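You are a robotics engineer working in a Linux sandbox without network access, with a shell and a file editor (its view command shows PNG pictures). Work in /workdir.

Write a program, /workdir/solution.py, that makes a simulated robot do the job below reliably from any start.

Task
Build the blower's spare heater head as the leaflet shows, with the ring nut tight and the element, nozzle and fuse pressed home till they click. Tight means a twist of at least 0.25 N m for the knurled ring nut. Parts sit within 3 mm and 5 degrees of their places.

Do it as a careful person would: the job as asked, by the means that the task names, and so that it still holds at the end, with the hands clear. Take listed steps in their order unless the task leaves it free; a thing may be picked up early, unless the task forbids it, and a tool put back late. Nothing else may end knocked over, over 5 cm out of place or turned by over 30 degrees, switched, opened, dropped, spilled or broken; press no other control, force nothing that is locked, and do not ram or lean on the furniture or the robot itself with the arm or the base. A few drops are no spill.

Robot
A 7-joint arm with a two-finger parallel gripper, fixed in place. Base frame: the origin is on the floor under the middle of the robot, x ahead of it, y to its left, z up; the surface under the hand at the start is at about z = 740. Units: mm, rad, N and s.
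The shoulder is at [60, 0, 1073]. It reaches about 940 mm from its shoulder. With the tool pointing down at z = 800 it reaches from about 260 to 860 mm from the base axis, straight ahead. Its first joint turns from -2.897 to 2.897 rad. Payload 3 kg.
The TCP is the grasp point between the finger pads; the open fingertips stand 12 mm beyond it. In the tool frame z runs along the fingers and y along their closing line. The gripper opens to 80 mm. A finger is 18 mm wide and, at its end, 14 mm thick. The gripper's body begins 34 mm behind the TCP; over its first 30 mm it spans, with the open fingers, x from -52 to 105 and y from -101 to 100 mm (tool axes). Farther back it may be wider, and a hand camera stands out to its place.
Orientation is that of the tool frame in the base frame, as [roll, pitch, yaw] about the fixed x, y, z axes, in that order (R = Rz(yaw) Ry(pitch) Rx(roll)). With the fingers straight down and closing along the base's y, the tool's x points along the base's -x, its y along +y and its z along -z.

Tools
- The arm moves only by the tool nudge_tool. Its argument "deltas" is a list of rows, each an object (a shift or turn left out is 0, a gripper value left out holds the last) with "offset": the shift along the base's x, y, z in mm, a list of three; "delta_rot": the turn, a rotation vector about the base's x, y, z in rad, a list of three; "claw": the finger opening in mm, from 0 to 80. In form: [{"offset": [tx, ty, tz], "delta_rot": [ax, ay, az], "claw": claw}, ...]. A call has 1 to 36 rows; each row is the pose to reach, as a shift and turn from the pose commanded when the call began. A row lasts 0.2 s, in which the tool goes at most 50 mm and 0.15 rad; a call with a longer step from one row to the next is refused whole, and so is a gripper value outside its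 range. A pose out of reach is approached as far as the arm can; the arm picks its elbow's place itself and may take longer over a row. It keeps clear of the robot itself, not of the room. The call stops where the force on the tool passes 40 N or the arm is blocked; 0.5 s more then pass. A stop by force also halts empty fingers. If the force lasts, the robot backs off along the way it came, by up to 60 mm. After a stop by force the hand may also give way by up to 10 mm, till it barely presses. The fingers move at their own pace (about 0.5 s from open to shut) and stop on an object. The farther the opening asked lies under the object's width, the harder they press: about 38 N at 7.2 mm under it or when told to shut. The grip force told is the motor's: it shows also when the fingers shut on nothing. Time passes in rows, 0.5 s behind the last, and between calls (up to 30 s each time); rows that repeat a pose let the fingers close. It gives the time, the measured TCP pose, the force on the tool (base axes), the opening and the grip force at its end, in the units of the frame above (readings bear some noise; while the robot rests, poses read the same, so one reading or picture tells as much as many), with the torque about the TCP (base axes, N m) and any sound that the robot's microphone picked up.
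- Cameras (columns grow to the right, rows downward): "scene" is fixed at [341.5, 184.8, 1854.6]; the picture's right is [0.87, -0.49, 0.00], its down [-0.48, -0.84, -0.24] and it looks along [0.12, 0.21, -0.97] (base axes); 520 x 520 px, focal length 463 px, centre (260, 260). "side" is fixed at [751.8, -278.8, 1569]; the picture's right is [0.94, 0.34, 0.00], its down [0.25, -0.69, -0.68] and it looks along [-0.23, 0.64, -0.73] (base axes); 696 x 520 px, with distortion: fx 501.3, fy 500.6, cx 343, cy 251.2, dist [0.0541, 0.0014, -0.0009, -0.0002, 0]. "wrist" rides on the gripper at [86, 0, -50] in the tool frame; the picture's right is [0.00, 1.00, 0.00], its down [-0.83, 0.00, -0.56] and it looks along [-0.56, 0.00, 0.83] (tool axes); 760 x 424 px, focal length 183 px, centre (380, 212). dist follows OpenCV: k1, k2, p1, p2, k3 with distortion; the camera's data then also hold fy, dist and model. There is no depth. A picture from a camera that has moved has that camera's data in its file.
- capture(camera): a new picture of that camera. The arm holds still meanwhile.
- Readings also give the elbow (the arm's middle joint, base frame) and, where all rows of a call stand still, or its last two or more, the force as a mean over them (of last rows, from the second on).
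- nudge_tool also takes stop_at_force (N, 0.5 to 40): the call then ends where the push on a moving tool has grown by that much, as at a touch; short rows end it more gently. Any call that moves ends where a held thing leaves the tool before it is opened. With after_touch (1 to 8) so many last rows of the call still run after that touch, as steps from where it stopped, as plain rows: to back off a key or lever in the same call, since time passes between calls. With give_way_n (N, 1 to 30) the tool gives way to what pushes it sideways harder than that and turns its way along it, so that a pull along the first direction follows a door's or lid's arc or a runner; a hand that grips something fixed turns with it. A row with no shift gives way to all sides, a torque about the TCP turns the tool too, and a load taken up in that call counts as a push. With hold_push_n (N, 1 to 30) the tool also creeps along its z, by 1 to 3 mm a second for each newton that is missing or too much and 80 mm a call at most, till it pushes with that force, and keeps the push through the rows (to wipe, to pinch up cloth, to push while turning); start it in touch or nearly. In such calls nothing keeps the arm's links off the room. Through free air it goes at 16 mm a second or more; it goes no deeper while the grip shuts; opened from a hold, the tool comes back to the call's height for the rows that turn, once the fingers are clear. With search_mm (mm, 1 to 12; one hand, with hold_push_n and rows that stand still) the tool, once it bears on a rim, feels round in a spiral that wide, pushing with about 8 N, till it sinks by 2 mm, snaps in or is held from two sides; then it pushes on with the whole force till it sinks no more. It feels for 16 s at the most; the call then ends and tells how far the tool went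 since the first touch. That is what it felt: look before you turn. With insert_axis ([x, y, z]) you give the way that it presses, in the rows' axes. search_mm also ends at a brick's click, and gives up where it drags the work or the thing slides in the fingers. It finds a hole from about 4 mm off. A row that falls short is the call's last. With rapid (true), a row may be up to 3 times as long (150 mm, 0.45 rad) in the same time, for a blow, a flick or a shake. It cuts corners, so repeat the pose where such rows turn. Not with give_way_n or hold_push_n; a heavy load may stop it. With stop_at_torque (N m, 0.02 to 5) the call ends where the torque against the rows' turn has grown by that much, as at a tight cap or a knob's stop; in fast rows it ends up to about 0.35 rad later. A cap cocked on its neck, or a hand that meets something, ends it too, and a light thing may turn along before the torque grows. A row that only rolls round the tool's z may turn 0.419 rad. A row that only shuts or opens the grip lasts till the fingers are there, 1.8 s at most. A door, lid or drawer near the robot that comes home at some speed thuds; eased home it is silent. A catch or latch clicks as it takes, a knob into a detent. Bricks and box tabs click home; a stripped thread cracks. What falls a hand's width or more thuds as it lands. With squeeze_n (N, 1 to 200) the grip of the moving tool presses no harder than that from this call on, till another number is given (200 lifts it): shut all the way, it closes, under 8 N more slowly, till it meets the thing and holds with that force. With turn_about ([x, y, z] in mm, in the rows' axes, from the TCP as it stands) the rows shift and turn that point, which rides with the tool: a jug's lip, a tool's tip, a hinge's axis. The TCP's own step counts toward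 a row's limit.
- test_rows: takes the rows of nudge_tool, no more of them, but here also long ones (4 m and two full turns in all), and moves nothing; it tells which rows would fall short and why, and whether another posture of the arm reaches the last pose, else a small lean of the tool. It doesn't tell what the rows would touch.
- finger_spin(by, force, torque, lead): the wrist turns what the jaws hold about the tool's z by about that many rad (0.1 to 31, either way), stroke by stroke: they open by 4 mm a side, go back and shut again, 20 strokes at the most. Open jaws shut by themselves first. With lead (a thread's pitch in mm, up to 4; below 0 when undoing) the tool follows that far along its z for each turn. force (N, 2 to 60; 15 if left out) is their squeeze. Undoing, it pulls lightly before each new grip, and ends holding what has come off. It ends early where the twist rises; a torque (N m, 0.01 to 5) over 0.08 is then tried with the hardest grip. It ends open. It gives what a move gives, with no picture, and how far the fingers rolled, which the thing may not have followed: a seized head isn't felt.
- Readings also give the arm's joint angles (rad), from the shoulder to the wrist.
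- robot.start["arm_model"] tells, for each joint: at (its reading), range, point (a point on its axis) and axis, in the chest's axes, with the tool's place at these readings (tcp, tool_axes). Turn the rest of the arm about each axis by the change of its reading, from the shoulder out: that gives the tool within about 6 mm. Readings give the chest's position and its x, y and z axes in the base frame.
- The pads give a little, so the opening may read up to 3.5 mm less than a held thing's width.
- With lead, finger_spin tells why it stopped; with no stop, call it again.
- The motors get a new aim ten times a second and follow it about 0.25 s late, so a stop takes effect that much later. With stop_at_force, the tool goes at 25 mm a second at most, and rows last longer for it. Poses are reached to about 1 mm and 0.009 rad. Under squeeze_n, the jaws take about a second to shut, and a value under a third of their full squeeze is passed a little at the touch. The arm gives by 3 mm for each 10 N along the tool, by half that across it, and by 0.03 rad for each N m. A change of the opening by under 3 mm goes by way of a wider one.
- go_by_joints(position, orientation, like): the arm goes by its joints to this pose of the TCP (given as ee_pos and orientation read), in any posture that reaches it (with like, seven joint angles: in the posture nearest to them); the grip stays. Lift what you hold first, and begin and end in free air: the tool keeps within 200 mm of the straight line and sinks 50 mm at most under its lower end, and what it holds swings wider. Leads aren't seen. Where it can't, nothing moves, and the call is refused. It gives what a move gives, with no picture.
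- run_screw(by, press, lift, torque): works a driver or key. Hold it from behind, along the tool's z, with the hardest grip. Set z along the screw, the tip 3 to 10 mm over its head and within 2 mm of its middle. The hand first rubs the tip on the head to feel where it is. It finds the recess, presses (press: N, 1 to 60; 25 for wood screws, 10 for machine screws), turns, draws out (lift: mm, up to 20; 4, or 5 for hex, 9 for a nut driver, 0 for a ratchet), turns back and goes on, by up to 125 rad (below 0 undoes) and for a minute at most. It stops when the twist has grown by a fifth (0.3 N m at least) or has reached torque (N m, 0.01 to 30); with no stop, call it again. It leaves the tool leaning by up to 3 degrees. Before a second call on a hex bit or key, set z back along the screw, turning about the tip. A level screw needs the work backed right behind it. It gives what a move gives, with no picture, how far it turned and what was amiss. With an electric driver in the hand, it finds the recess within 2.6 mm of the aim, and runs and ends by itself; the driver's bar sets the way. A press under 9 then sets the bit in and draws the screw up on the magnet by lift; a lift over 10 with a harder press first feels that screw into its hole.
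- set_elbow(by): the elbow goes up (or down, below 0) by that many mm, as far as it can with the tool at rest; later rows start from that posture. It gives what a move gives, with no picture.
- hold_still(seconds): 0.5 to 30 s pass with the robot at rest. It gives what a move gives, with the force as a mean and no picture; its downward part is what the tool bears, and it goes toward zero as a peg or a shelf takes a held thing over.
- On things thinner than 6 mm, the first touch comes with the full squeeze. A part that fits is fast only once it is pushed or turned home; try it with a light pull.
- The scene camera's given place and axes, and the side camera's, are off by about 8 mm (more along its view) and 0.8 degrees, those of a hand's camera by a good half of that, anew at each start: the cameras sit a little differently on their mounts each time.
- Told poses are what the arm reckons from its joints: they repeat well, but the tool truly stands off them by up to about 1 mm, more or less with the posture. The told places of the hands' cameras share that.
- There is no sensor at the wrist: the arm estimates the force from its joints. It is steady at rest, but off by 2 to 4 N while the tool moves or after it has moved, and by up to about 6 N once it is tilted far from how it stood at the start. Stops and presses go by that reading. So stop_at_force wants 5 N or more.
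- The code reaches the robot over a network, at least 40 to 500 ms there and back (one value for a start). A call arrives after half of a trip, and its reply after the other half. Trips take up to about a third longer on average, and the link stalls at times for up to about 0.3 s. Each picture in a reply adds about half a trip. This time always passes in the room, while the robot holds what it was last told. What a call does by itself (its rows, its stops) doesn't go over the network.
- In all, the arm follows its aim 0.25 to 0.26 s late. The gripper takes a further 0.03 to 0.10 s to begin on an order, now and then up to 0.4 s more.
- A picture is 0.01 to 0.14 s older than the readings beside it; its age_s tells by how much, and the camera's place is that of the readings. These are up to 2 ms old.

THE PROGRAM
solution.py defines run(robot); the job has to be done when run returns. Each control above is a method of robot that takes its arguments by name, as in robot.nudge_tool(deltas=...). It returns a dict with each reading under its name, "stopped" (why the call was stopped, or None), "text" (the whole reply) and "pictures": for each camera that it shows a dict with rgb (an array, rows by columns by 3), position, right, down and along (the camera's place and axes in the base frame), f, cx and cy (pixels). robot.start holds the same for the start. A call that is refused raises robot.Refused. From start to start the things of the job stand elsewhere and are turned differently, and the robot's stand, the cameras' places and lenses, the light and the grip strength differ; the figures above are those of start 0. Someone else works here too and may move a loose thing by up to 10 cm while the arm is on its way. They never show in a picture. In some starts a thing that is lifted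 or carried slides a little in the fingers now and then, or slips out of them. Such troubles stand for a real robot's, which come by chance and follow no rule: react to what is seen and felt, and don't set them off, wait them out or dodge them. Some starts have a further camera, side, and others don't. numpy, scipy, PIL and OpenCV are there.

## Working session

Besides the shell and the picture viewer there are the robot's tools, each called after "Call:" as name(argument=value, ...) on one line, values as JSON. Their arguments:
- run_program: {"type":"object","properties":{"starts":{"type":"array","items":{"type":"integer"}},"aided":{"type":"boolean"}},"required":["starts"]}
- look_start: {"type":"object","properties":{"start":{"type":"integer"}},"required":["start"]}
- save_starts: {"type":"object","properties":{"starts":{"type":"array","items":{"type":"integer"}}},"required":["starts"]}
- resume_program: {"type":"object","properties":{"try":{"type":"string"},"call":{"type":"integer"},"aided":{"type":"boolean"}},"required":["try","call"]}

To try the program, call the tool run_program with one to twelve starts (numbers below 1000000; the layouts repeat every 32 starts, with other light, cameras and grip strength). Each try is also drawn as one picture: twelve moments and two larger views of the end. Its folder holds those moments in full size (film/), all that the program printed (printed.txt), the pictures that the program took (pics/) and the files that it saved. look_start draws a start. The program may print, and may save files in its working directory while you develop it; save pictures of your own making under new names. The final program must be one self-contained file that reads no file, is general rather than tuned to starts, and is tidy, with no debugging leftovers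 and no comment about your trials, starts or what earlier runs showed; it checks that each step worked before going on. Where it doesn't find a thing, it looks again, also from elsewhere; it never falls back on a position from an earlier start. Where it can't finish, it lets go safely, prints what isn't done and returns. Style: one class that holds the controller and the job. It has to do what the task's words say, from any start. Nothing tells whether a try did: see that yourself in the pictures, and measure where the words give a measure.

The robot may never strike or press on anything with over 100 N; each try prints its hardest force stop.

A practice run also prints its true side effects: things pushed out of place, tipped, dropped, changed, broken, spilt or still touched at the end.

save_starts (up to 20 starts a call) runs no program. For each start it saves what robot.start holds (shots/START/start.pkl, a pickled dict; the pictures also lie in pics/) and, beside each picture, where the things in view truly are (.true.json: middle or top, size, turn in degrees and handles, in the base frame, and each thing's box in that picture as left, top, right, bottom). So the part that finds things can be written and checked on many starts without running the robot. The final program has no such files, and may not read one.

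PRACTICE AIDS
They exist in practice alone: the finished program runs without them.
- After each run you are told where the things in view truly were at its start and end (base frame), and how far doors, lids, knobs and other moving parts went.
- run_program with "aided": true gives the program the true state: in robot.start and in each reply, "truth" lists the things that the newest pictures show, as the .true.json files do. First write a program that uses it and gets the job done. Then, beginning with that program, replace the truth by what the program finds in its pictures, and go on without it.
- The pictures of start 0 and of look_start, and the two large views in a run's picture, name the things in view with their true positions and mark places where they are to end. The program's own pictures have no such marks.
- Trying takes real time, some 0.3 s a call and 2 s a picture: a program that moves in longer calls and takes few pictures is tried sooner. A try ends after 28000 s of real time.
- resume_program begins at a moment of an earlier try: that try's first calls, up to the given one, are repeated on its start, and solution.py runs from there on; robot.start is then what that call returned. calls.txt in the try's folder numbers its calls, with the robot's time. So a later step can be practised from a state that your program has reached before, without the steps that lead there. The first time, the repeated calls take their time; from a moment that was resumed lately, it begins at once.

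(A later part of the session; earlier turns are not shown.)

```bash
cd /workdir && cat src/a_geom.py src/b1_model.py src/b2_arm.py
```

```text
"""Builds the blower's spare heater head: element, sleeve, disc, guard, ring nut, nozzle, fuse.

Lengths are in mm and angles in rad, in the robot's base frame unless said otherwise.
"""
import contextlib
import copy
import functools
import itertools
from types import SimpleNamespace as Record

import cv2
import numpy as np
from scipy import ndimage
from scipy.optimize import least_squares
from scipy.spatial.transform import Rotation

UP = np.array([0.0, 0.0, 1.0])
TOOL_DOWN = np.diag([-1.0, 1.0, -1.0])
TABLE_Z = 740.0
TABLE_HALF = np.array([400.0, 600.0])
TURNS = np.arange(24) * np.pi / 12
SEEN = 0.33                                 # the least support of an outline that is really there


# ---------------------------------------------------------------- geometry

def unit(v):
    return v / np.maximum(np.linalg.norm(v, axis=-1, keepdims=True), 1e-9)


def rot(vector):
    return Rotation.from_rotvec(vector).as_matrix()


def rot_vector(R):
    return Rotation.from_matrix(R).as_rotvec()


def rot_z(angle):
    return rot(np.multiply.outer(angle, UP))


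def wrap(angle, period=2 * np.pi):
    return (angle + period / 2) % period - period / 2


def heading(angle):
    return np.stack([np.cos(angle), np.sin(angle), np.zeros_like(angle)], -1)


def at_height(point, z):
    return np.array([point[0], point[1], z], float)


def swing(a, b):
    """The shortest turn that takes direction a to direction b, as a rotation vector."""
    axis = np.cross(a, b)
    return unit(axis) * np.arctan2(np.linalg.norm(axis), np.dot(a, b))


def tool_axes(side, lean=0.0):
    """Hand leaning toward the compass angle `side`, camera on top (below if lean < 0)."""
    return rot_z(side) @ rot([0.0, lean, 0.0]) @ TOOL_DOWN


def grid(*axes):
    return np.stack(np.meshgrid(*axes, indexing="ij"), -1).reshape(-1, len(axes))


# ---------------------------------------------------------------- pictures

def make_view(picture):
    """A pinhole view with log colours; o and A are the camera's place and axes."""
    K = np.array([[picture["f"], 0, picture["cx"] - 0.5],
                  [0, picture.get("fy", picture["f"]), picture["cy"] - 0.5], [0, 0, 1.0]])
    rgb = np.ascontiguousarray(picture["rgb"]).astype(np.float32)
    if picture.get("dist") is not None:
        rgb = cv2.undistort(rgb, K, np.array(picture["dist"], float))
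    A = Rotation.from_matrix(np.stack([picture[k] for k in ("right", "down", "along")], 1))
    return Record(log=np.log(rgb + 8), soft=cv2.GaussianBlur(rgb, (0, 0), 0.6), K=K, A=A.as_matrix(),
                  o=np.array(picture["position"], float), free=(rgb.max(2) > 0).astype(np.float32), maps={})


def project(view, points):
    h = (points - view.o) @ (view.A @ view.K.T)
    return h[..., :2] / np.maximum(h[..., 2:], 1e-3)


def rays(view, pixels):
    pixels = np.asarray(pixels, float)
    return np.concatenate([pixels, np.ones_like(pixels[..., :1])], -1) @ np.linalg.inv(view.K).T @ view.A.T


def onto_level(view, pixels, z):
    d = rays(view, pixels)
    return view.o + d * (z - view.o[2]) / d[..., 2:]


def sample(image, pixels):
    """Bilinear samples of an image at an array of pixel places (0 outside)."""
    flat = np.clip(pixels.reshape(-1, 2), -9, 9999).astype(np.float32)
    padded = np.pad(flat, ((0, -len(flat) % 512 + 512), (0, 0))).reshape(-1, 512, 2)
    values = cv2.remap(image, padded, None, cv2.INTER_LINEAR)
    return values.reshape((-1,) + image.shape[2:])[:len(flat)].reshape(pixels.shape[:-1] + image.shape[2:])


def tones(log):
    """Brightness, redness and blueness of log colours."""
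    r, g, b = np.moveaxis(log, -1, 0)
    return np.stack([(r + g + b) / 3, r - g, b - g], -1)


def likeness(a, b, region):
    """The correlation of the fine detail that two views show in a region."""
    details = [cv2.GaussianBlur(grey, (0, 0), 1) - cv2.GaussianBlur(grey, (0, 0), 3)
               for grey in (a.log.mean(2), b.log.mean(2))]
    return np.corrcoef([detail[region] for detail in details])[0, 1] if region.sum() > 100 else 0.0


def plan_points(centre, yaw, half, cell, z=TABLE_Z):
    """A level grid of points round `centre`; the first index runs along the heading `yaw`."""
    a, b = (np.arange(-(h // cell), h // cell + 1) * cell for h in np.broadcast_to(half, 2))
    return at_height(centre, z) + a[:, None, None] * heading(yaw) + b[None, :, None] * heading(yaw + np.pi / 2)


# ---------------------------------------------------------------- poses and solids

def pose(p, R=np.eye(3)):
    return Record(p=np.asarray(p, float), R=np.asarray(R, float))


def compose(a, b):
    return pose(a.p + a.R @ b.p, a.R @ b.R)


def inverse(a):
    return pose(-a.R.T @ a.p, a.R.T)


def between(a, b, t):
    return pose(a.p + t * (b.p - a.p), rot(t * rot_vector(b.R @ a.R.T)) @ a.R)


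def lifted(frame, by):
    return pose(frame.p + by * UP, frame.R)


def turned(frame, angle):
    return pose(frame.p, frame.R @ rot_z(angle))


def gap(a, b):
    """How far two poses are apart, a radian counting as 100 mm."""
    return np.linalg.norm(a.p - b.p) + 100 * np.linalg.norm(rot_vector(a.R @ b.R.T))


def yaw_of(frame):
    return np.arctan2(frame.R[1, 0], frame.R[0, 0])


def tilt_of(frame):
    return np.arccos(np.clip(frame.R[2, 2], -1, 1))


def roll_of(frame):
    """The turn about its own axis that brings a tilted part's x axis uppermost."""
    return np.arctan2(frame.R[2, 1], frame.R[2, 0]) if tilt_of(frame) > 0.09 else 0.0


def lean_of(grip):
    """How the hand leans against the axis of a part that has this pose in the tool frame."""
    return np.arctan2(grip.R[0, 2], -grip.R[2, 2])


def block(centre, half, turn=(0, 0, 0), round=False):
    """A box, or a cylinder along its own z."""
    return Record(p=np.array(centre, float), R=rot(turn), half=np.array(half, float), round=round)


def column(foot, radius, z0, z1):
    return block(at_height(foot, (z0 + z1) / 2), [radius, radius, (z1 - z0) / 2], round=True)


def placed(frame, solids):
    return [Record(p=frame.p + frame.R @ s.p, R=frame.R @ s.R, half=s.half, round=s.round) for s in solids]


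def distance(solid, points):
    d = np.abs((points - solid.p) @ solid.R)
    if solid.round:
        d = np.stack([np.hypot(d[..., 0], d[..., 1]), d[..., 2]], -1) - solid.half[1:]
    else:
        d = d - solid.half
    return np.sqrt((np.maximum(d, 0) ** 2).sum(-1)) + np.minimum(d.max(-1), 0)


def clearance(solids, points, radii=0.0, cap=40.0):
    """For each set of points (first index) the least distance to the solids, up to `cap`."""
    least = np.full(len(points), cap)
    middle = (points.max(1) + points.min(1)) / 2
    reach = (np.linalg.norm(points - middle[:, None], axis=2) + radii).max(1)
    for solid in solids:
        near = np.flatnonzero(distance(solid, middle) - reach < least)
        if len(near):
            least[near] = np.minimum(least[near], (distance(solid, points[near]) - radii).min(1))
    return least


def hidden(solids, eye, points, margin):
    """Which points the solids, grown by `margin`, hide from the eye."""
    behind = np.zeros(len(points), bool)
    for solid in solids:
        a, d, half = (eye - solid.p) @ solid.R, (points - eye) @ solid.R + 1e-9, solid.half + margin
        enter, leave = np.sort([(-half - a) / d, (half - a) / d], axis=0)
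        enter, leave = np.maximum(enter.max(1), 0), np.minimum(leave.min(1), 1)
        if solid.round:
            square, along = (d[:, :2] ** 2).sum(1), d[:, :2] @ a[:2]
            root = np.sqrt(np.maximum(along ** 2 - square * (a[:2] @ a[:2] - half[0] ** 2), 0))
            enter, leave = np.maximum(enter, (-along - root) / square), np.minimum(leave, (root - along) / square)
        behind |= enter < leave
    return behind


# ---------------------------------------------------------------- the things and their shapes

def ring(radius, z, count=8, centre=(0, 0)):
    return at_height(centre, z) + radius * heading((np.arange(count) + 0.5) * 2 * np.pi / count)


def rod(z0, z1, count=6):
    return np.linspace(z0, z1, count)[:, None] * UP


def circle(radius, z, centre=(0, 0)):
    """An edge as rows of a point and its tangent."""
    points = ring(radius, z, int(np.clip(2.2 * radius, 24 if radius > 6 else 10, 44)), centre)
    return np.hstack([points, unit(np.cross(UP, points - at_height(centre, z)))])


def segment(a, b, count):
    return np.hstack([np.linspace(a, b, count), np.tile(unit(b - a), (count, 1))])


def rectangle(half, z, count, centre=(0, 0)):
    corners = at_height(centre, z) + np.array([(-1, -1, 0), (1, -1, 0), (1, 1, 0), (-1, 1, 0)]) * [*half, 0]
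    return np.vstack([segment(a + 0.07 * (b - a), b + 0.07 * (a - b), count)
                      for a, b in zip(corners, np.roll(corners, -1, 0))])


def shape(solids, edges, probes, **more):
    """A thing: its solids, its crisp edges, and (colour, weight, points) that tell it from the rest."""
    return Record(**{**dict(solids=solids, inner=solids, edges=np.vstack(edges), probes=probes, walls=[],
                            core=np.array([solids[0].p]), postures=[], bore=None), **more})


def round_part(profile, rims, probes, lying, coat=None, bore=None):
    """A part given by its outer (radius, height) profile from the foot up and its visible rims.

    `probes` and `lying` tell it from the rest when it stands or lies; `coat` is its colour and the vote that this gets.
    A ring that can be seen through also has the radii of its bore at the foot and at the top.
    """
    profile = np.array(profile, float)
    radius, length = profile.max(0)
    walls = [(a, b) for a, b in zip(profile, profile[1:]) if b[1] > a[1]]
    outer, inner = [], []
    for a, b in walls:
        steps = np.linspace(a, b, 2 + int(abs(a[0] - b[0]) // 4))
        for (r0, z0), (r1, z1) in zip(steps, steps[1:]):
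            outer.append(column((0, 0), max(r0, r1), z0, z1))
            inner.append(column((0, 0), min(r0, r1), z0, z1))
    postures = [(np.eye(3), 0.0, probes)] + [(rot_z(yaw) @ rot([0, np.pi / 2, 0]), radius, lying) for yaw in TURNS]
    skin = [ring(r, z, 12) for a, b in walls for r, z in np.linspace(a, b, 2 + int((b[1] - a[1]) // 15))]
    pieces = [np.vstack(skin)]
    if bore:
        hoops = np.stack([ring(r, z, 16) for r in (min(bore), radius) for z in (0, length)], 1)
        pieces = np.hstack([hoops, np.roll(hoops, 1, 0)])
    return shape(outer, [circle(*rim) for rim in rims], probes, inner=inner, walls=walls, postures=postures,
                 pieces=pieces, coat=coat, bore=bore,
                 waist=max(walls, key=lambda wall: min(wall[0][0], wall[1][0]) * (wall[1][1] - wall[0][1])),
                 radius=radius, length=length, core=rod(0.3 * length, 0.8 * length, 3), skin=np.vstack(skin))


def turning(thing):
    thing.postures = [(rot_z(yaw), 0.0, thing.probes) for yaw in np.arange(72) * np.pi / 36]
    return thing


def flanks(offset, z0, z1):
    return np.vstack([rod(z0, z1, 4) + [0, side * offset, 0] for side in (-1, 1)])


def board(fixtures, edges):
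    tops = np.array([solid.p + solid.half * [0.6, 0, 1] * [side, 1, 1] for solid in fixtures for side in (-1, 1)])
    return turning(shape([block([0, 0, 4.5], [100, 90, 4.5])] + fixtures, [rectangle((100, 90), 9, 14)] + edges,
                         [("green", 0.8, rectangle((90, 80), 9, 5)[:, :3]), ("tan", 0.3, tops),
                          ("green", -0.8, rectangle((110, 100), 9, 5)[:, :3])]))


def leaflet():
    """The leaning sheet and the space behind it, from the middle of its lower edge; x points back."""
    slope = rot([0, 0.48 - np.pi / 2, 0])
    margin = grid((8, 24, 70, 130), (-200, -30, 30, 200), [0.0]) @ slope.T
    beside = np.vstack([grid([-14], np.linspace(-195, 195, 10), [0.0]), grid((5, 20, 35), (-224, 224), [0.0])])
    return turning(shape([block(slope @ [148, 0, -30], [149, 211, 30], [0, 0.48 - np.pi / 2, 0]),
                          block([140, 0, 100], [52, 211, 100])],
                         [np.kron(np.eye(2), slope).dot(rectangle((148, 210), 0, 20, (148, 0)).T).T],
                         [("pale", 1.0, margin), ("pale", -1.0, beside)]))


def housing():
    bolts = grid((-61, 61), (-51, 51), [15.0])
    plate = np.array([(45, 30, 12), (20, 50, 12), (-60, 25, 12), (-62, -25, 12), (65, -33, 12), (68, 15, 12)])
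    thing = turning(shape(
        [block([0, 0, 6], [75, 65, 6]), column(TOWER, 31, 12, 55), column(TOWER, 24.4, 55, 76),
         column(HOLDER, 12.7, 12, 45.5), block([25, -10, 26], [12, 5, 14]),
         block([-15, 30, 34], [16, 16, 29], [np.pi / 2, 0, 0], round=True)],
        [rectangle((75, 65), 12, 12), rectangle((33.5, 6.5), 12, 5, (0, -55)), circle(24.45, 76, TOWER),
         circle(17, 74.6, TOWER), circle(12.8, 45.5, HOLDER), circle(8.1, 44, HOLDER)]
        + [circle(4.3, 15.5, bolt) for bolt in bolts],
        [("light", 0.5, ring(21.5, 76, 10, TOWER)), ("light", -0.6, plate), ("light", 0.3, bolts),
         ("tan", 0.4, grid((-28, -10, 10, 28), [-55], [12.0]))]))
    thing.skin = np.vstack([rectangle((76, 66), z, 8)[:, :3] for z in (4, 12)])
    thing.inner = [s for s in thing.solids[:2] + thing.solids[4:]] + [column(TOWER, 24.4, 55, 74), column(HOLDER, 12.7, 12, 43.5)]
    return thing


TOWER = np.array([-15.0, -10.0, 0.0])       # places on the housing, from the middle of its foot
HOLDER = np.array([46.0, -10.0, 0.0])
SHAPES = {
    "leaflet": leaflet(),
    "element board": board([block([50, 45, 17], [25, 25, 8]), column((50, 45), 17, 25, 35),
                            column((-50, 45), 13, 9, 29)], [circle(13, 29, (-50, 45))]),
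    "guard board": board([block([-50, -45, 17], [19, 19, 8]), column((-50, 45), 16.5, 9, 31)],
                         [circle(16.5, 31, (-50, 45)), rectangle((19, 19), 25, 4, (-50, -45))]),
    "housing": housing(),
    "sleeve": round_part(
        [(16.6, 0), (16.6, 91)], [(16.6, 0), (16.6, 91), (13.4, 91), (13.4, 0)],
        [("amber", 0.7, rod(10, 60)), ("amber", 0.6, ring(15, 90)), ("amber", -0.5, ring(27, 91))],
        [("amber", 1.0, rod(5, 86)), ("amber", -1.0, flanks(25, 10, 80))], coat=("amber", 0.5)),
    "nozzle": round_part(
        [(22.4, 0), (22.9, 19), (10.6, 40), (10.4, 52)], [(22.4, 0), (10.4, 52), (8.7, 52)],
        [("copper", 0.7, ring(17, 26)), ("copper", 0.4, ring(9, 50)), ("copper", -0.7, ring(33, 12))],
        [("copper", 0.5, rod(5, 47)), ("copper", 0.5, flanks(16, 4, 18)), ("copper", -1.0, flanks(22, 42, 54))],
        coat=("copper", 0.5)),
    "fuse": round_part(
        [(7, 0), (8, 1.2), (8, 38.8), (7, 40)], [(8, 1.2), (8, 9.7), (8, 38.8)],
        [("blue", 1.0, rod(20, 40)), ("blue", -0.6, ring(16, 40))],
        [("blue", 1.0, rod(14, 37)), ("tan", 0.3, rod(2, 6, 2)), ("blue", -1.0, flanks(15, 10, 40))],
        coat=("blue", 0.4)),
    "guard": round_part(
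        [(24.5, 0), (24.5, 4), (21.8, 4), (21.8, 105.3), (19.4, 105.3), (19.4, 121)],
        [(24.5, 0), (24.5, 4), (21.7, 105.3), (19.3, 120.8), (17.2, 120.9)],
        [("light", 1.0, ring(19, 121, 12)), ("light", -1.0, ring(10, 121))],
        [("light", 1.2, np.vstack([rod(5, 116), flanks(10, 10, 110)])), ("light", -1.2, flanks(29, 10, 110))]),
    "element": round_part(
        [(8, 0), (8, 9.7), (12.55, 9.7), (12.55, 98), (10.6, 101.6), (2.9, 101.6), (2.9, 115), (1.5, 118)],
        [(12.55, 9.7), (10.6, 101.6), (2.9, 101.6), (1.5, 117.7)],
        [("pale", 0.7, ring(7, 102, 6)), ("pale", 0.4, rod(50, 95)), ("pale", -1.0, ring(22, 102))],
        [("pale", 0.8, rod(14, 98)), ("pale", -1.2, flanks(21, 15, 95))], coat=("pale", 0.35)),
    "disc": round_part(
        [(16, 0), (16, 11)], [(15.9, 0.2), (16, 11), (3.3, 10.9)],
        [("pale", 1.3, np.vstack([ring(14, 11), ring(5, 11, 4)])), ("pale", -1.3, ring(24, 10))],
        [("pale", 1.0, ring(12, 5.5)), ("pale", -0.6, flanks(23, 2, 9)), ("pale", -0.6, rod(-14, 25, 2))],
        coat=("pale", 0.42)),
    "nut": round_part(
        [(28.5, 0), (28.5, 20.6)], [(28.4, 0), (28.2, 20.3), (22.3, 20.3), (24.6, 0)],
        [("light", -2.0, ring(26, 18, 12)), ("light", 1.4, ring(39, 12, 12)), ("light", 0.6, ring(6, 6, 4))],
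        [("light", -1.0, ring(26, 10, 12)), ("light", 0.5, flanks(37, 2, 18)), ("light", 0.5, rod(-20, 40, 2))],
        coat=("light", -0.75), bore=(24.6, 22.3)),
}
NUT_REST = 70.0                             # the height at which the nut lies on the thread's start
ELEMENT_STAND = pose([50, 45, 11])          # where the element stands on its board
PINS = grid((-7, 7), [0], np.linspace(1.5, 8, 5))


def fitting(on, place, mouth, firm, width, grips, click=0.0, release=None):
    """How a part goes on.

    It goes onto the thing `on`, which it meets at the height `mouth`, and its foot ends at `place` on the housing.
    Down to the height `firm` it is fed in with a firm grip. From there it is pressed home with up to `click` newtons,
    or it is held slackly down to `release`, so that the stiff arm can't lever the element out of its socket.
    The grips are given as (lean in degrees, height of the TCP, its distance from the axis).
    """
    return Record(on=on, seat=pose(place), mouth=mouth, firm=firm, width=width, click=click, release=release or place[2],
                  hands=[pose([out * np.sign(lean), 0, height], tool_axes(0.0, np.radians(lean)))
                         for lean, height, out in grips])


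def upended(name, frame):
    return compose(frame, pose(SHAPES[name].length * UP, rot([np.pi, 0, 0])))


def long_grips(height):
    return [(lean, height, 0) for lean in (0, 20, -20, 35, -35)] + [
        (lean, height - 4, out) for lean in (-50, 50, -65, 70, -80, 90) for out in (0, 4)]


FITTINGS = {                                # in the leaflet's order
    "element": fitting("housing", TOWER + 54 * UP, 76, 57.5, 25.6, long_grips(90)[:1] + long_grips(93)[1:], click=14.0),
    "sleeve": fitting("element", TOWER + 64 * UP, 172, 167, 33, long_grips(68), release=115),
    "disc": fitting("element", TOWER + 156 * UP, 172, 169.5, 32,
                    [(0, 13.5, 0), (20, 16, -3), (-20, 16, -3), (35, 16.5, -1), (-35, 16.5, -1), (42, 16.5, 1),
                     (50, 16.5, 3)], release=169.5),
    "guard": fitting("sleeve", TOWER + 76 * UP, 172, 145, 44, long_grips(94)[:1] + long_grips(97)[1:], release=80),
    "nut": fitting("guard", TOWER + 64 * UP, 197, 0, 57, [(50, 18, 3), (50, 22, 3), (42, 18, 3), (42, 22, 2)]),
    "nozzle": fitting("guard", TOWER + 181 * UP, 197, 192.5, 46,
                      [(0, 21, 0), (20, 22, 0), (-20, 22, 0), (35, 20, 0), (-35, 20, 0), (70, 15, 0), (90, 14, 0)],
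                      click=22.0),
    "fuse": fitting("housing", HOLDER + 31 * UP, 46, 35, 16,
                    [(50, 36, 0), (60, 36, 0), (-35, 36, 0), (-45, 36, 0), (40, 36, 0), (-25, 36, 0),
                     (-45, 35, 8.5), (-55, 35, 8.5), (70, 35, 8), (74, 42, 3)], click=12.0),
}
NUT_HOLDS = [pose([out, 0, height], tool_axes(0.0, np.radians(lean)))       # the hand on the seated nut
             for lean, height, out in ((76, 19, 5), (73, 24, 7), (80, 14, 5))]
RESTS = ((0.0, 0.0), (np.pi / 2, 4.0), (-np.pi / 2, 4.0), (np.pi, 8.0))      # how a part is tipped at rest, and the cost
PECKS = np.vstack([np.zeros((2, 3)), ring(0.7, 0, 4), ring(1.3, 0, 7), ring(2.0, 0, 9)])        # shifts, then a turn
PIN_PECKS = np.vstack([PECKS[1:6], np.outer([1, -1, 2, -2], 0.12 * UP), PECKS[6:13], np.outer([3, -3, 4, -4], 0.12 * UP)])


# ---------------------------------------------------------------- the hand and the arm

def hand_solids(opening):
    """The gripper with its fingers, cable box and camera, in the tool frame."""
    solids = [block([0, 0, -47], [20.5, 101, 13]), block([0, 0, -84], [28, 101, 24]),
              block([-39.1, 0, -59], [11.1, 20, 21]),
              block([92.3, 0, -60.5], [9.5, 13, 11.5], [0, -0.597, 0]),
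              block([55, 0, -77.5], [26, 7, 7], [0, -0.443, 0])]
    for s in (-1, 1):
        solids += [block([0, s * (opening / 2 + 7), 1], [9, 7, 11]),
                   block([0, s * (opening / 2 + 15), -22], [10.5, 12, 12])]
    return solids


def hand_points(opening):
    points = []
    for solid in hand_solids(opening):
        cells = grid(*(np.linspace(-1, 1, 2 + int(h // 7)) for h in solid.half))
        points.append(cells[np.abs(cells).max(1) == 1] * solid.half @ solid.R.T + solid.p)
    return np.vstack(points)


def make_arm(start):
    """Joint axes and enclosing spheres (link, centre, radius) at the starting posture."""
    model = start["arm_model"]
    chest = np.array(start["chest position"], float)
    point, axis = np.array(model["point"]) + chest, unit(np.array(model["axis"], float))
    tcp = np.array(model["tcp"]) + chest
    R = Rotation.from_matrix(np.array(model["tool_axes"]).T).as_matrix()
    wrist, forearm, pitch = point[5], axis[4], axis[5]
    spheres = [(3, point[3], 85), (5, wrist, 56)]
    spheres += [(4, wrist - back * forearm + side * pitch, radius) for back, side, radius in
                ((320, 0, 66), (255, 0, 62), (200, 30, 62), (135, 65, 50), (70, 80, 52), (0, 45, 58), (0, 85, 60))]
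    spheres += [(6, tcp - back * R[:, 2], 52) for back in (140, 175, 210, 250)]
    links, centres, radii = map(np.array, zip(*spheres))
    return Record(at=np.array(model["at"]), range=np.array(model["range"]), point=point, axis=axis, tcp=tcp, R=R,
                  links=links, centres=centres, radii=radii.astype(float), shoulder=point[0],
                  cross=np.cross(np.eye(3), axis[:, None, :]))


def link_motions(arm, q):
    """How each link has turned and shifted from the starting posture, for many postures."""
    R, t, turns, shifts = np.eye(3), np.zeros(3), [], []
    for k, angle in enumerate((q - arm.at).T[..., None, None]):
        step = np.eye(3) + np.sin(angle) * arm.cross[k] + (1 - np.cos(angle)) * (arm.cross[k] @ arm.cross[k])
        t = t + (R @ (arm.point[k] - step @ arm.point[k])[..., None])[..., 0]
        R = R @ step
        turns.append(R)
        shifts.append(t)
    return np.stack(turns, 1), np.stack(shifts, 1)


def tool_poses(arm, q):
    R, t = link_motions(arm, q)
    return R[:, 6] @ arm.tcp + t[:, 6], R[:, 6] @ arm.R


def arm_spheres(arm, q):
    R, t = link_motions(arm, q)
    return np.einsum("nsij,sj->nsi", R[:, arm.links], arm.centres) + t[:, arm.links]


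def solve_arm(arm, q, p, R, rounds=5):
    """Postures near q that reach the tool poses with the elbow up, and by how much they miss."""
    low, high = arm.range.T
    weight = np.array([1, 1, 0.25, 1, 1, 1, 1])
    for k in range(rounds + 1):
        turns, shifts = link_motions(arm, q)
        tcp = turns[:, 6] @ arm.tcp + shifts[:, 6]
        error = np.hstack([(p - tcp) / 400, rot_vector(R @ (turns[:, 6] @ arm.R).swapaxes(1, 2))])
        if k == rounds:
            return q, 400 * np.linalg.norm(error, axis=1)
        axes = np.einsum("nkij,kj->nki", turns, arm.axis)
        points = np.einsum("nkij,kj->nki", turns, arm.point) + shifts
        J = np.concatenate([np.cross(axes, tcp[:, None] - points) / 400, axes], 2).swapaxes(1, 2)
        settle = np.zeros_like(q)
        settle[:, 2] = -0.125 * np.sin(2 * q[:, 2]) * (k < rounds - 2)
        wanted = error - (J @ settle[..., None])[..., 0]
        JW = J * weight
        step = settle + (JW.swapaxes(1, 2) @ np.linalg.solve(
            JW @ J.swapaxes(1, 2) + 1e-3 * np.eye(6), wanted[..., None]))[..., 0]
        q = np.clip(q + step / np.maximum(np.abs(step).max(1, keepdims=True) / 0.5, 1), low, high)


def joint_room(arm, q):
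    """The least distance of any joint from its limits; a nearly straight elbow counts as a limit."""
    low, high = arm.range.T.copy()
    low[3] = 0.55
    return np.minimum(q - low, high - q).min(-1)


def settle_arm(arm, q, p, R, rounds):
    q, miss = solve_arm(arm, q, p, R, rounds)
    return q, np.where((miss < 1) & (np.abs(q[:, 2]) < 0.3), joint_room(arm, q), -1)


def to_polar(arm, p, R):
    """Tool poses as bearing, radius, height, lean (a level rotation vector) and twist."""
    d = p - arm.shoulder
    bearing = np.arctan2(d[..., 1], d[..., 0])
    axis = np.cross(-UP, R[..., 2])
    lean = unit(axis) * np.arctan2(np.linalg.norm(axis, axis=-1), -R[..., 2, 2])[..., None]
    upright = rot(-lean) @ R @ TOOL_DOWN
    middle = -arm.range[6].mean()
    twist = wrap(np.arctan2(upright[..., 1, 0], upright[..., 0, 0]) - bearing - middle) + middle
    lean = (rot_z(-bearing) @ lean[..., None])[..., 0]
    return np.stack([bearing, np.hypot(d[..., 0], d[..., 1]), p[..., 2], lean[..., 0], lean[..., 1], twist], -1)


def from_polar(arm, c):
    flat = c.reshape(-1, 6)
    p = at_height(arm.shoulder, 0) + flat[:, 1:2] * heading(flat[:, 0]) + flat[:, 2:3] * UP
    R = rot_z(flat[:, 0]) @ rot(flat[:, 3:] * [1, 1, 0]) @ rot_z(flat[:, 5]) @ TOOL_DOWN
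    return p.reshape(c.shape[:-1] + (3,)), R.reshape(c.shape[:-1] + (3, 3))


def postures(arm, p, R):
    """Postures for tool poses and their room to the joint limits (-1 where the pose is out of reach).

    They are those that the arm comes to from an easy upright one, unless a flipped wrist does much better.
    """
    goal = to_polar(arm, p, R)
    easy = goal * [1, 0, 0, 0, 0, 1] + [0, 480, 1000, 0, 0, 0]
    q = np.tile([0.0, 0.0, 0.0, 2.2, 0.0, 0.94, 0.0], (len(p), 1))
    q[:, 0], q[:, 6] = goal[:, 0], -goal[:, 5]
    for t in (0, 0.25, 0.5, 0.75):
        q, _ = solve_arm(arm, q, *from_polar(arm, easy + t * (goal - easy)), rounds=2)
    q, slack = settle_arm(arm, q, p, R, 8)
    for side in (-1, 1):
        poor = np.flatnonzero((slack < 0.2) & (R[:, 2, 2] > -0.85))
        if len(poor):
            seed = np.tile([0.0, 0.7, 0.0, 1.8, 2.1 * side, 0.9, 0.4 * side], (len(poor), 1))
            seed[:, 0] = goal[poor, 0]
            other, room = settle_arm(arm, seed, p[poor], R[poor], 14)
            better = room > slack[poor] + 0.1
            q[poor[better]], slack[poor[better]] = other[better], room[better]
    return q, slack
```

```bash
cd /workdir && cat src/c_table.py src/d_find.py
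```

```text
# ---------------------------------------------------------------- the table and the hand camera

def hand_mask(view, mount, opening, load=()):
    """1 where the hand camera sees past the gripper and the convex pieces of its load."""
    camera = Record(o=mount.p, A=mount.R, K=view.K)
    free = np.ones(view.log.shape[:2], np.uint8)
    clouds = [grid(*[(-1, 1)] * 3) * (solid.half + 0.5) + solid.p for solid in hand_solids(opening)[5:]]
    for cloud in clouds + list(load):
        pixels = np.clip(project(camera, cloud), -3000, 3000)
        cv2.fillConvexPoly(free, cv2.convexHull(pixels.astype(np.int32)), 0)
    free[int(project(camera, np.array([22.0, 0, -33]))[1]):] = 0
    return cv2.erode(free, np.ones((7, 7)), borderValue=0).astype(np.float32)


def plan_tones(view, points):
    pixels = project(view, points)
    return tones(sample(view.log, pixels)), sample(view.free, pixels) > 0.99


def table_tone(view, points):
    """The commonest greyish colour that the view shows at those points."""
    t, seen = plan_tones(view, points)
    t = t[seen & (np.abs(t[..., 1:]) < 0.2).all(-1)]
    if len(t) < 20:
        return np.median(tones(view.log[::8, ::8]).reshape(-1, 3), 0)
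    near = (np.abs(t - t[::1 + len(t) // 200, None]) < [0.15, 0.03, 0.03]).all(2)
    return np.median(t[near[near.sum(1).argmax()]], 0)


def like_table(t):
    return np.clip(1.5 * (1.1 - np.linalg.norm(t / [0.35, 0.07, 0.07], axis=-1)), -1, 1)


def like_board(t):
    return np.clip((np.minimum(-t[..., 1], -t[..., 2]) - 0.07) / 0.06, 0, 1)


def find_table(views, centre, yaws, slack, cell):
    """The frame of the rectangle that best holds the table's colour; x points away from the robot."""
    size, band = (TABLE_HALF // cell).astype(int) * 2 + 1, int(60 // cell) * 2
    found = []
    for yaw in yaws:
        points = plan_points(centre, yaw, TABLE_HALF + slack + 70, cell)
        votes = np.zeros(points.shape[:2], np.float32)
        for view in views:
            t, seen = plan_tones(view, points)
            votes += np.maximum(like_table(t - view.tone), 2 * like_board(t - view.tone) - 1) * seen
        inner, middle, outer = (cv2.boxFilter(votes, -1, (size + k * band)[::-1].tolist(), normalize=False,
                                              borderType=cv2.BORDER_CONSTANT) for k in (-1, 0, 1))
        score = 3 * middle - outer - 0.9 * inner
        found.append((score.max(), points.reshape(-1, 3)[score.argmax()], yaw))
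    _, centre, yaw = max(found, key=lambda f: f[0])
    return pose(centre, rot_z(yaw if centre @ heading(yaw) > 0 else yaw + np.pi))


def mount_camera(views, mount):
    for view in views:
        camera = compose(view.tool, mount)
        view.o, view.A = camera.p, camera.R


def table_marks(view, points, cell):
    """The fine pattern of the bare table on a level grid, and where the view shows it well."""
    t, seen = plan_tones(view, points)
    d = points - view.o
    plain = like_table(cv2.GaussianBlur(t, (0, 0), 3 / cell) - view.tone) > 0
    good = seen & plain & (np.hypot(d[..., 0], d[..., 1]) < -1.15 * d[..., 2])
    pattern = cv2.GaussianBlur(t[..., 0], (0, 0), 1.2) - cv2.GaussianBlur(t[..., 0], (0, 0), 5)
    return pattern, cv2.erode((good & (pattern < 0.06)).astype(np.uint8), np.ones((25, 25)), borderValue=0)


def peak_offset(before, peak, after):
    return 0.5 * (before - after) / np.minimum(before - 2 * peak + after, -1e-9)


def match_marks(a, b, reach, half=10):
    """Grid places (row, column) of the same marks in two patterns."""
    both, edge = a[1] & b[1], half + reach + 1
    both[:edge] = both[-edge:] = both[:, :edge] = both[:, -edge:] = 0
    corners = cv2.goodFeaturesToTrack(a[0], 80, 0.01, 12, mask=both, blockSize=7)
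    pairs = []
    for x, y in [] if corners is None else corners[:, 0].astype(int):
        fit = cv2.matchTemplate(b[0][y - edge + 1:y + edge, x - edge + 1:x + edge],
                                a[0][y - half:y + half + 1, x - half:x + half + 1], cv2.TM_CCOEFF_NORMED)
        j, i = np.unravel_index(fit.argmax(), fit.shape)
        if fit[j, i] > 0.72 and 0 < min(i, j) and max(i, j) < 2 * reach:
            pairs.append([[y, x], [y + j - reach + peak_offset(*fit[j - 1:j + 2, i]),
                                   x + i - reach + peak_offset(*fit[j, i - 1:i + 2])]])
    return np.array(pairs).reshape(-1, 2, 2)


def align_by_marks(views, mount, points, slack, give):
    """The hand camera's pose on the tool that makes the table's marks agree between the views."""
    def shifted(x):
        return compose(pose(x[:3], rot(x[3:] / 100)), mount)

    def misfit(x):
        mount_camera(views, shifted(x))
        gaps = [(onto_level(a, pa, TABLE_Z) - onto_level(b, pb, TABLE_Z))[:, :2].ravel() for a, pa, b, pb in pairs]
        return np.concatenate(gaps + [x / np.repeat([give, 3], 3)])

    steps = np.array([points[1, 0], points[0, 1]]) - points[0, 0]
    cell, x, pairs = np.linalg.norm(steps[0]), np.zeros(6), []
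    mount_camera(views, mount)
    marks = [table_marks(view, points, cell) for view in views]
    for i, j in itertools.combinations(range(len(views)), 2):
        places = points[0, 0] + match_marks(marks[i], marks[j], int(slack / cell)) @ steps
        pairs.append((views[i], project(views[i], places[:, 0]), views[j], project(views[j], places[:, 1])))
    for scale in (2.0, 0.4):
        x = least_squares(misfit, x, loss="cauchy", f_scale=scale).x
    return shifted(x)


def align_by_fingers(views, mount):
    """The hand camera's place on the tool that puts the wide open fingers where the views show them."""
    lines = np.array([[(8.78, 40.5, 9.61), (8.78, 47, 9.61)], [(8.78, 49.38, -4), (8.78, 49.38, 7.5)],
                      [(8.78, 54.36, -4), (8.78, 54.36, 7.5)], [(9.28, 57.08, -8.71), (10.28, 63.58, -19.71)],
                      [(6.5, 48.19, -5.65), (-6.5, 48.19, -5.65)], [(-8.82, 42, -5.42), (-8.82, 46.5, -5.42)],
                      [(10.48, 65.19, -24), (10.48, 65.19, -30)]])
    fingers = Record(edges=np.vstack([segment(a * [1, side, 1], b * [1, side, 1], 7) for a, b in lines for side in (-1, 1)]),
                     walls=[], inner=[], bore=None, core=np.zeros((1, 3)))
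    views = [Record(o=mount.p, A=mount.R, K=view.K, soft=view.soft, free=np.ones_like(view.free)) for view in views]
    fit = fit_outline(fingers, pose(np.zeros(3)), views, [1.5, 1.5, 1.5, 1e-4, 1e-4, 1e-4])
    return compose(inverse(fit.frame), mount) if fit.support > 0.5 else mount


def calibrate(views, mount, points):
    for slack, give in ((22, 20.0), (5, 0.01)):
        mount = align_by_fingers(views, align_by_marks(views, mount, points, slack, give))
    mount_camera(views, mount)
    return mount


# ---------------------------------------------------------------- finding things by their colours

def colour_map(view, colour):
    """How much each pixel looks like the named colour, measured against the table's."""
    if colour not in view.maps:
        view.maps[colour] = colour_votes(tones(view.log) - view.tone, colour).astype(np.float32)
    return view.maps[colour]


def colour_votes(t, colour):
    light, red, blue = np.moveaxis(t, -1, 0)
    if colour == "light":
        return np.clip(light, -1, 0.6)
    measure = {"green": like_board(t),
               "pale": np.minimum(light / 0.3 + 0.1, 3 - np.abs(red - blue - 0.1) / 0.09),
               "tan": np.minimum((red - blue - 0.15) / 0.2, red / 0.05 + 1),
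               "amber": np.minimum((red - blue - 0.4) / 0.3, (0.62 - red) / 0.2),
               "copper": np.minimum((red - blue - 0.4) / 0.3, (red - 0.24) / 0.14),
               "brass": (red - blue - 0.35) / 1.2,
               "blue": (blue - red - 0.2) / 0.35}[colour]
    return np.clip(measure, 0, 1)


def coat_match(thing, frame, views, solids):
    """How well (0 to 1) the views show a part's colour where it would be with that pose."""
    if thing.coat is None:
        return 1.0
    points = frame.p + (0.9 * thing.skin + 0.05 * thing.length * UP) @ frame.R.T
    votes = []
    for view in views:
        pixels = project(view, points)
        shown = (sample(view.free, pixels) > 0.99) & ~hidden(solids, view.o, points, 0)
        votes.extend(sample(colour_map(view, thing.coat[0]), pixels)[shown])
    return np.clip(np.mean(votes) / thing.coat[1], 0, 1) if votes else 0.0


def make_layers(views, points):
    """A function that gives the views' mean vote for a colour at some height over a level grid."""
    steps = np.array([points[0, 1], points[1, 0]]) - points[0, 0]

    def warp(view, image, z):
        H = view.K @ view.A.T @ np.array([*steps, points[0, 0] + z * UP - view.o]).T
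        return cv2.warpPerspective(image, H, points.shape[1::-1], flags=cv2.INTER_LINEAR | cv2.WARP_INVERSE_MAP)

    @functools.lru_cache(maxsize=None)
    def weights(z):
        found = []
        for view in views:
            d = (points + z * UP - view.o).astype(np.float32)
            steep = d[..., 2] ** 2 / (d * d).sum(2) * (d @ view.A[:, 2] > 0)
            found.append(warp(view, view.free, z) * np.maximum(steep - 0.2, 0))
        return np.array(found) / (sum(found) + 0.12)

    @functools.lru_cache(maxsize=None)
    def layer(colour, z):
        return sum(w * warp(view, colour_map(view, colour), z) for w, view in zip(weights(z), views))

    return layer


def propose(thing, layer, points, floors, solids, count):
    """The likeliest places of a thing on the grid, as (score, pose), leaving out those within solids."""
    steps = np.array([points[1, 0], points[0, 1]]) - points[0, 0]
    rows, columns = points.shape[:2]
    found = []
    for (R, lift, probes), floor in itertools.product(thing.postures, floors):
        middle = R @ thing.core.mean(0) * [1, 1, 0]
        score = np.zeros((rows, columns), np.float32)
        for colour, weight, places in probes:
            for place in places @ R.T - middle:
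                i, j = np.rint(steps @ place / (steps[0] @ steps[0])).astype(int)
                if abs(i) < rows and abs(j) < columns:
                    votes = layer(colour, 4 * round((place[2] + lift + floor) / 4))
                    score[max(-i, 0):rows - i, max(-j, 0):columns - j] += (
                        weight / len(places) * votes[max(i, 0):rows + i, max(j, 0):columns + j])
        peaks = np.flatnonzero((score == cv2.dilate(score, np.ones((7, 7)))) & (score > 0.15))
        peaks = peaks[np.argsort(-score.flat[peaks])[:60]]
        feet = points.reshape(-1, 3)[peaks] - middle + (lift + floor) * UP
        free = clearance(solids, feet[:, None] + thing.core @ R.T) > 2
        found += [(float(s), pose(p, R)) for s, p in zip(score.flat[peaks][free][:count], feet[free])]
    standing, lying = [], []
    for score, frame in sorted(found, key=lambda f: -f[0]):
        chosen = standing if tilt_of(frame) < 0.1 else lying
        if len(chosen) < count and all(gap(frame, other) > 30 for _, other in chosen):
            chosen.append((score, frame))
    return standing + lying


# ---------------------------------------------------------------- fitting outlines

def outline(thing, frame, view, solids):
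    """Points and tangents of the thing's edges and silhouette that the view should show."""
    eye = (view.o - frame.p) @ frame.R
    edges = [thing.edges]
    for a, b in thing.walls:
        count = int((b[1] - a[1]) / 4)
        cosine = (a[0] + (a[0] - b[0]) / (b[1] - a[1]) * (a[1] - eye[2])) / max(np.hypot(*eye[:2]), 1e-6)
        for side in (-1, 1) if count > 1 and abs(cosine) < 0.95 else ():
            out = heading(np.arctan2(eye[1], eye[0]) + side * np.arccos(cosine))
            edges.append(segment(a[0] * out + a[1] * UP, b[0] * out + b[1] * UP, count + 2)[1:-1])
    edges = np.vstack(edges)
    shown = ~hidden(thing.inner, eye, edges[:, :3], -0.5)
    if thing.bore and not 0 < eye[2] < thing.length:
        near = int(eye[2] > 0)
        exits = edges[:, :2] + (eye[:2] - edges[:, :2]) * (near * thing.length - edges[:, 2:3]) / (eye[2] - edges[:, 2:3])
        shown |= np.maximum(np.hypot(*exits.T) - thing.bore[near], np.hypot(*edges[:, :2].T) - max(thing.bore)) < 0.1
    edges = edges[shown]
    points, tangents = edges[:, :3] @ frame.R.T + frame.p, edges[:, 3:] @ frame.R.T
    shown = (sample(view.free, project(view, points)) > 0.99) & ~hidden(solids, view.o, points, -0.6)
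    return points[shown], tangents[shown]


def edge_profiles(view, pixels, normals, offsets):
    """How crisp an edge (0 to 1) crosses each normal at those offsets, which are half a pixel apart."""
    wider = np.r_[offsets[0] - 0.5, offsets, offsets[-1] + 0.5]
    line = pixels[:, None] + wider[:, None] * normals[:, None]
    along = normals[:, None, ::-1] * [1, -1]
    colours = sum(sample(view.soft, line + k * along) for k in (-1, 0, 1)) / 3
    step = tones(colours[:, 2:] - colours[:, :-2]) / (colours.mean((1, 2))[:, None, None] + 15)
    strength = np.linalg.norm(step * [1, 0.6, 0.6], axis=2)
    return strength / (strength + 0.07)


def fit_outline(thing, frame, views, spread, solids=(), pivot=None):
    """The pose near `frame` that puts the thing's outline on edges, and how well the pictures bear it out.

    `spread` holds the likely shifts and turns, along and about the axes of `pivot`.
    """
    pivot = pivot or pose(frame.p + frame.R @ thing.core.mean(0))
    moves = np.kron(np.eye(2), pivot.R) * spread
    x, dice = np.zeros(6), np.random.default_rng(0)

    def moved(x):
        shift, turn = np.split(moves @ x, 2)
        return pose(pivot.p + shift + rot(turn) @ (frame.p - pivot.p), rot(turn) @ frame.R)

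    def measure(x, scale):
        """Per outline point: pixels gained for each unit of x, the edge profile and the tolerance."""
        rows, now = [], moved(x)
        for view in views:
            points, tangents = outline(thing, now, view, solids)
            pixels = project(view, points)
            normals = unit(project(view, points + tangents) - pixels)[:, ::-1] * [1, -1]
            pull = np.stack([((project(view, points + 0.1 * d) - pixels) * normals).sum(1) / 0.1 for d in np.eye(3)], 1)
            J = np.hstack([pull, np.cross(points - pivot.p - moves[:3] @ x, pull)]) @ moves
            rows.append((view, pixels, normals, J, np.hypot(0.45, 0.35 * np.linalg.norm(pull, axis=1))))
        J, tolerance = np.vstack([row[3] for row in rows]), np.concatenate([row[4] for row in rows])
        if len(J) < 12:
            return None
        reach = np.ceil(np.clip(2.2 * scale * np.percentile(np.linalg.norm(J, axis=1), 80), 4, 40))
        offsets = np.arange(-reach, reach + 0.1, 0.5)
        crisp = np.vstack([edge_profiles(*row[:3], offsets) for row in rows])
        return J, offsets, crisp, tolerance, [len(row[1]) for row in rows]

    for scale in (1.0, 0.4, 0, 0, 0, 0, 0):
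        seen = measure(x, scale)
        if seen is None:
            return Record(frame=frame, support=0.0, least=0.0, count=0)
        J, offsets, crisp, tolerance, counts = seen
        if scale:
            step = np.zeros(6)
            for width in scale * np.array([1, 0.5, 0.25, 0.12]):
                blur = max(1.0, 0.6 * width * np.median(np.linalg.norm(J, axis=1)))
                ridges = ndimage.gaussian_filter1d(crisp, blur) - 0.7 * ndimage.gaussian_filter1d(crisp, 3 * blur + 3)
                trials = step + width * np.vstack([np.zeros(6), dice.normal(size=(500, 6))])
                index = np.clip(np.rint(2 * (trials @ J.T - offsets[0])), 0, len(offsets) - 1).astype(int)
                gain = ridges[np.arange(len(J)), index].mean(1) - 0.0015 * ((x + trials) ** 2).sum(1)
                step = trials[gain.argmax()]
        else:
            before, peak, after = crisp[:, :-2], crisp[:, 1:-1], crisp[:, 2:]
            place = offsets[1:-1] + 0.5 * np.clip(peak_offset(before, peak, after), -0.5, 0.5)
            worth = peak * (peak >= before) * (peak > after) * np.exp(-(place / tolerance[:, None]) ** 2 / 4.5)
            best = np.arange(len(J)), worth.argmax(1)
            weight = (worth[best] * peak[best] / tolerance ** 2)[:, None]
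            step = np.linalg.solve(J.T @ (weight * J) + 4 * np.eye(6), (weight * J).T @ place[best] - 4 * x)
        x = x + step
    by_view = [part.mean() for part in np.split(worth[best], np.cumsum(counts)) if len(part) >= 0.5 * max(counts)]
    return Record(frame=moved(x), support=worth[best].mean(), least=min(by_view), count=len(J))
```

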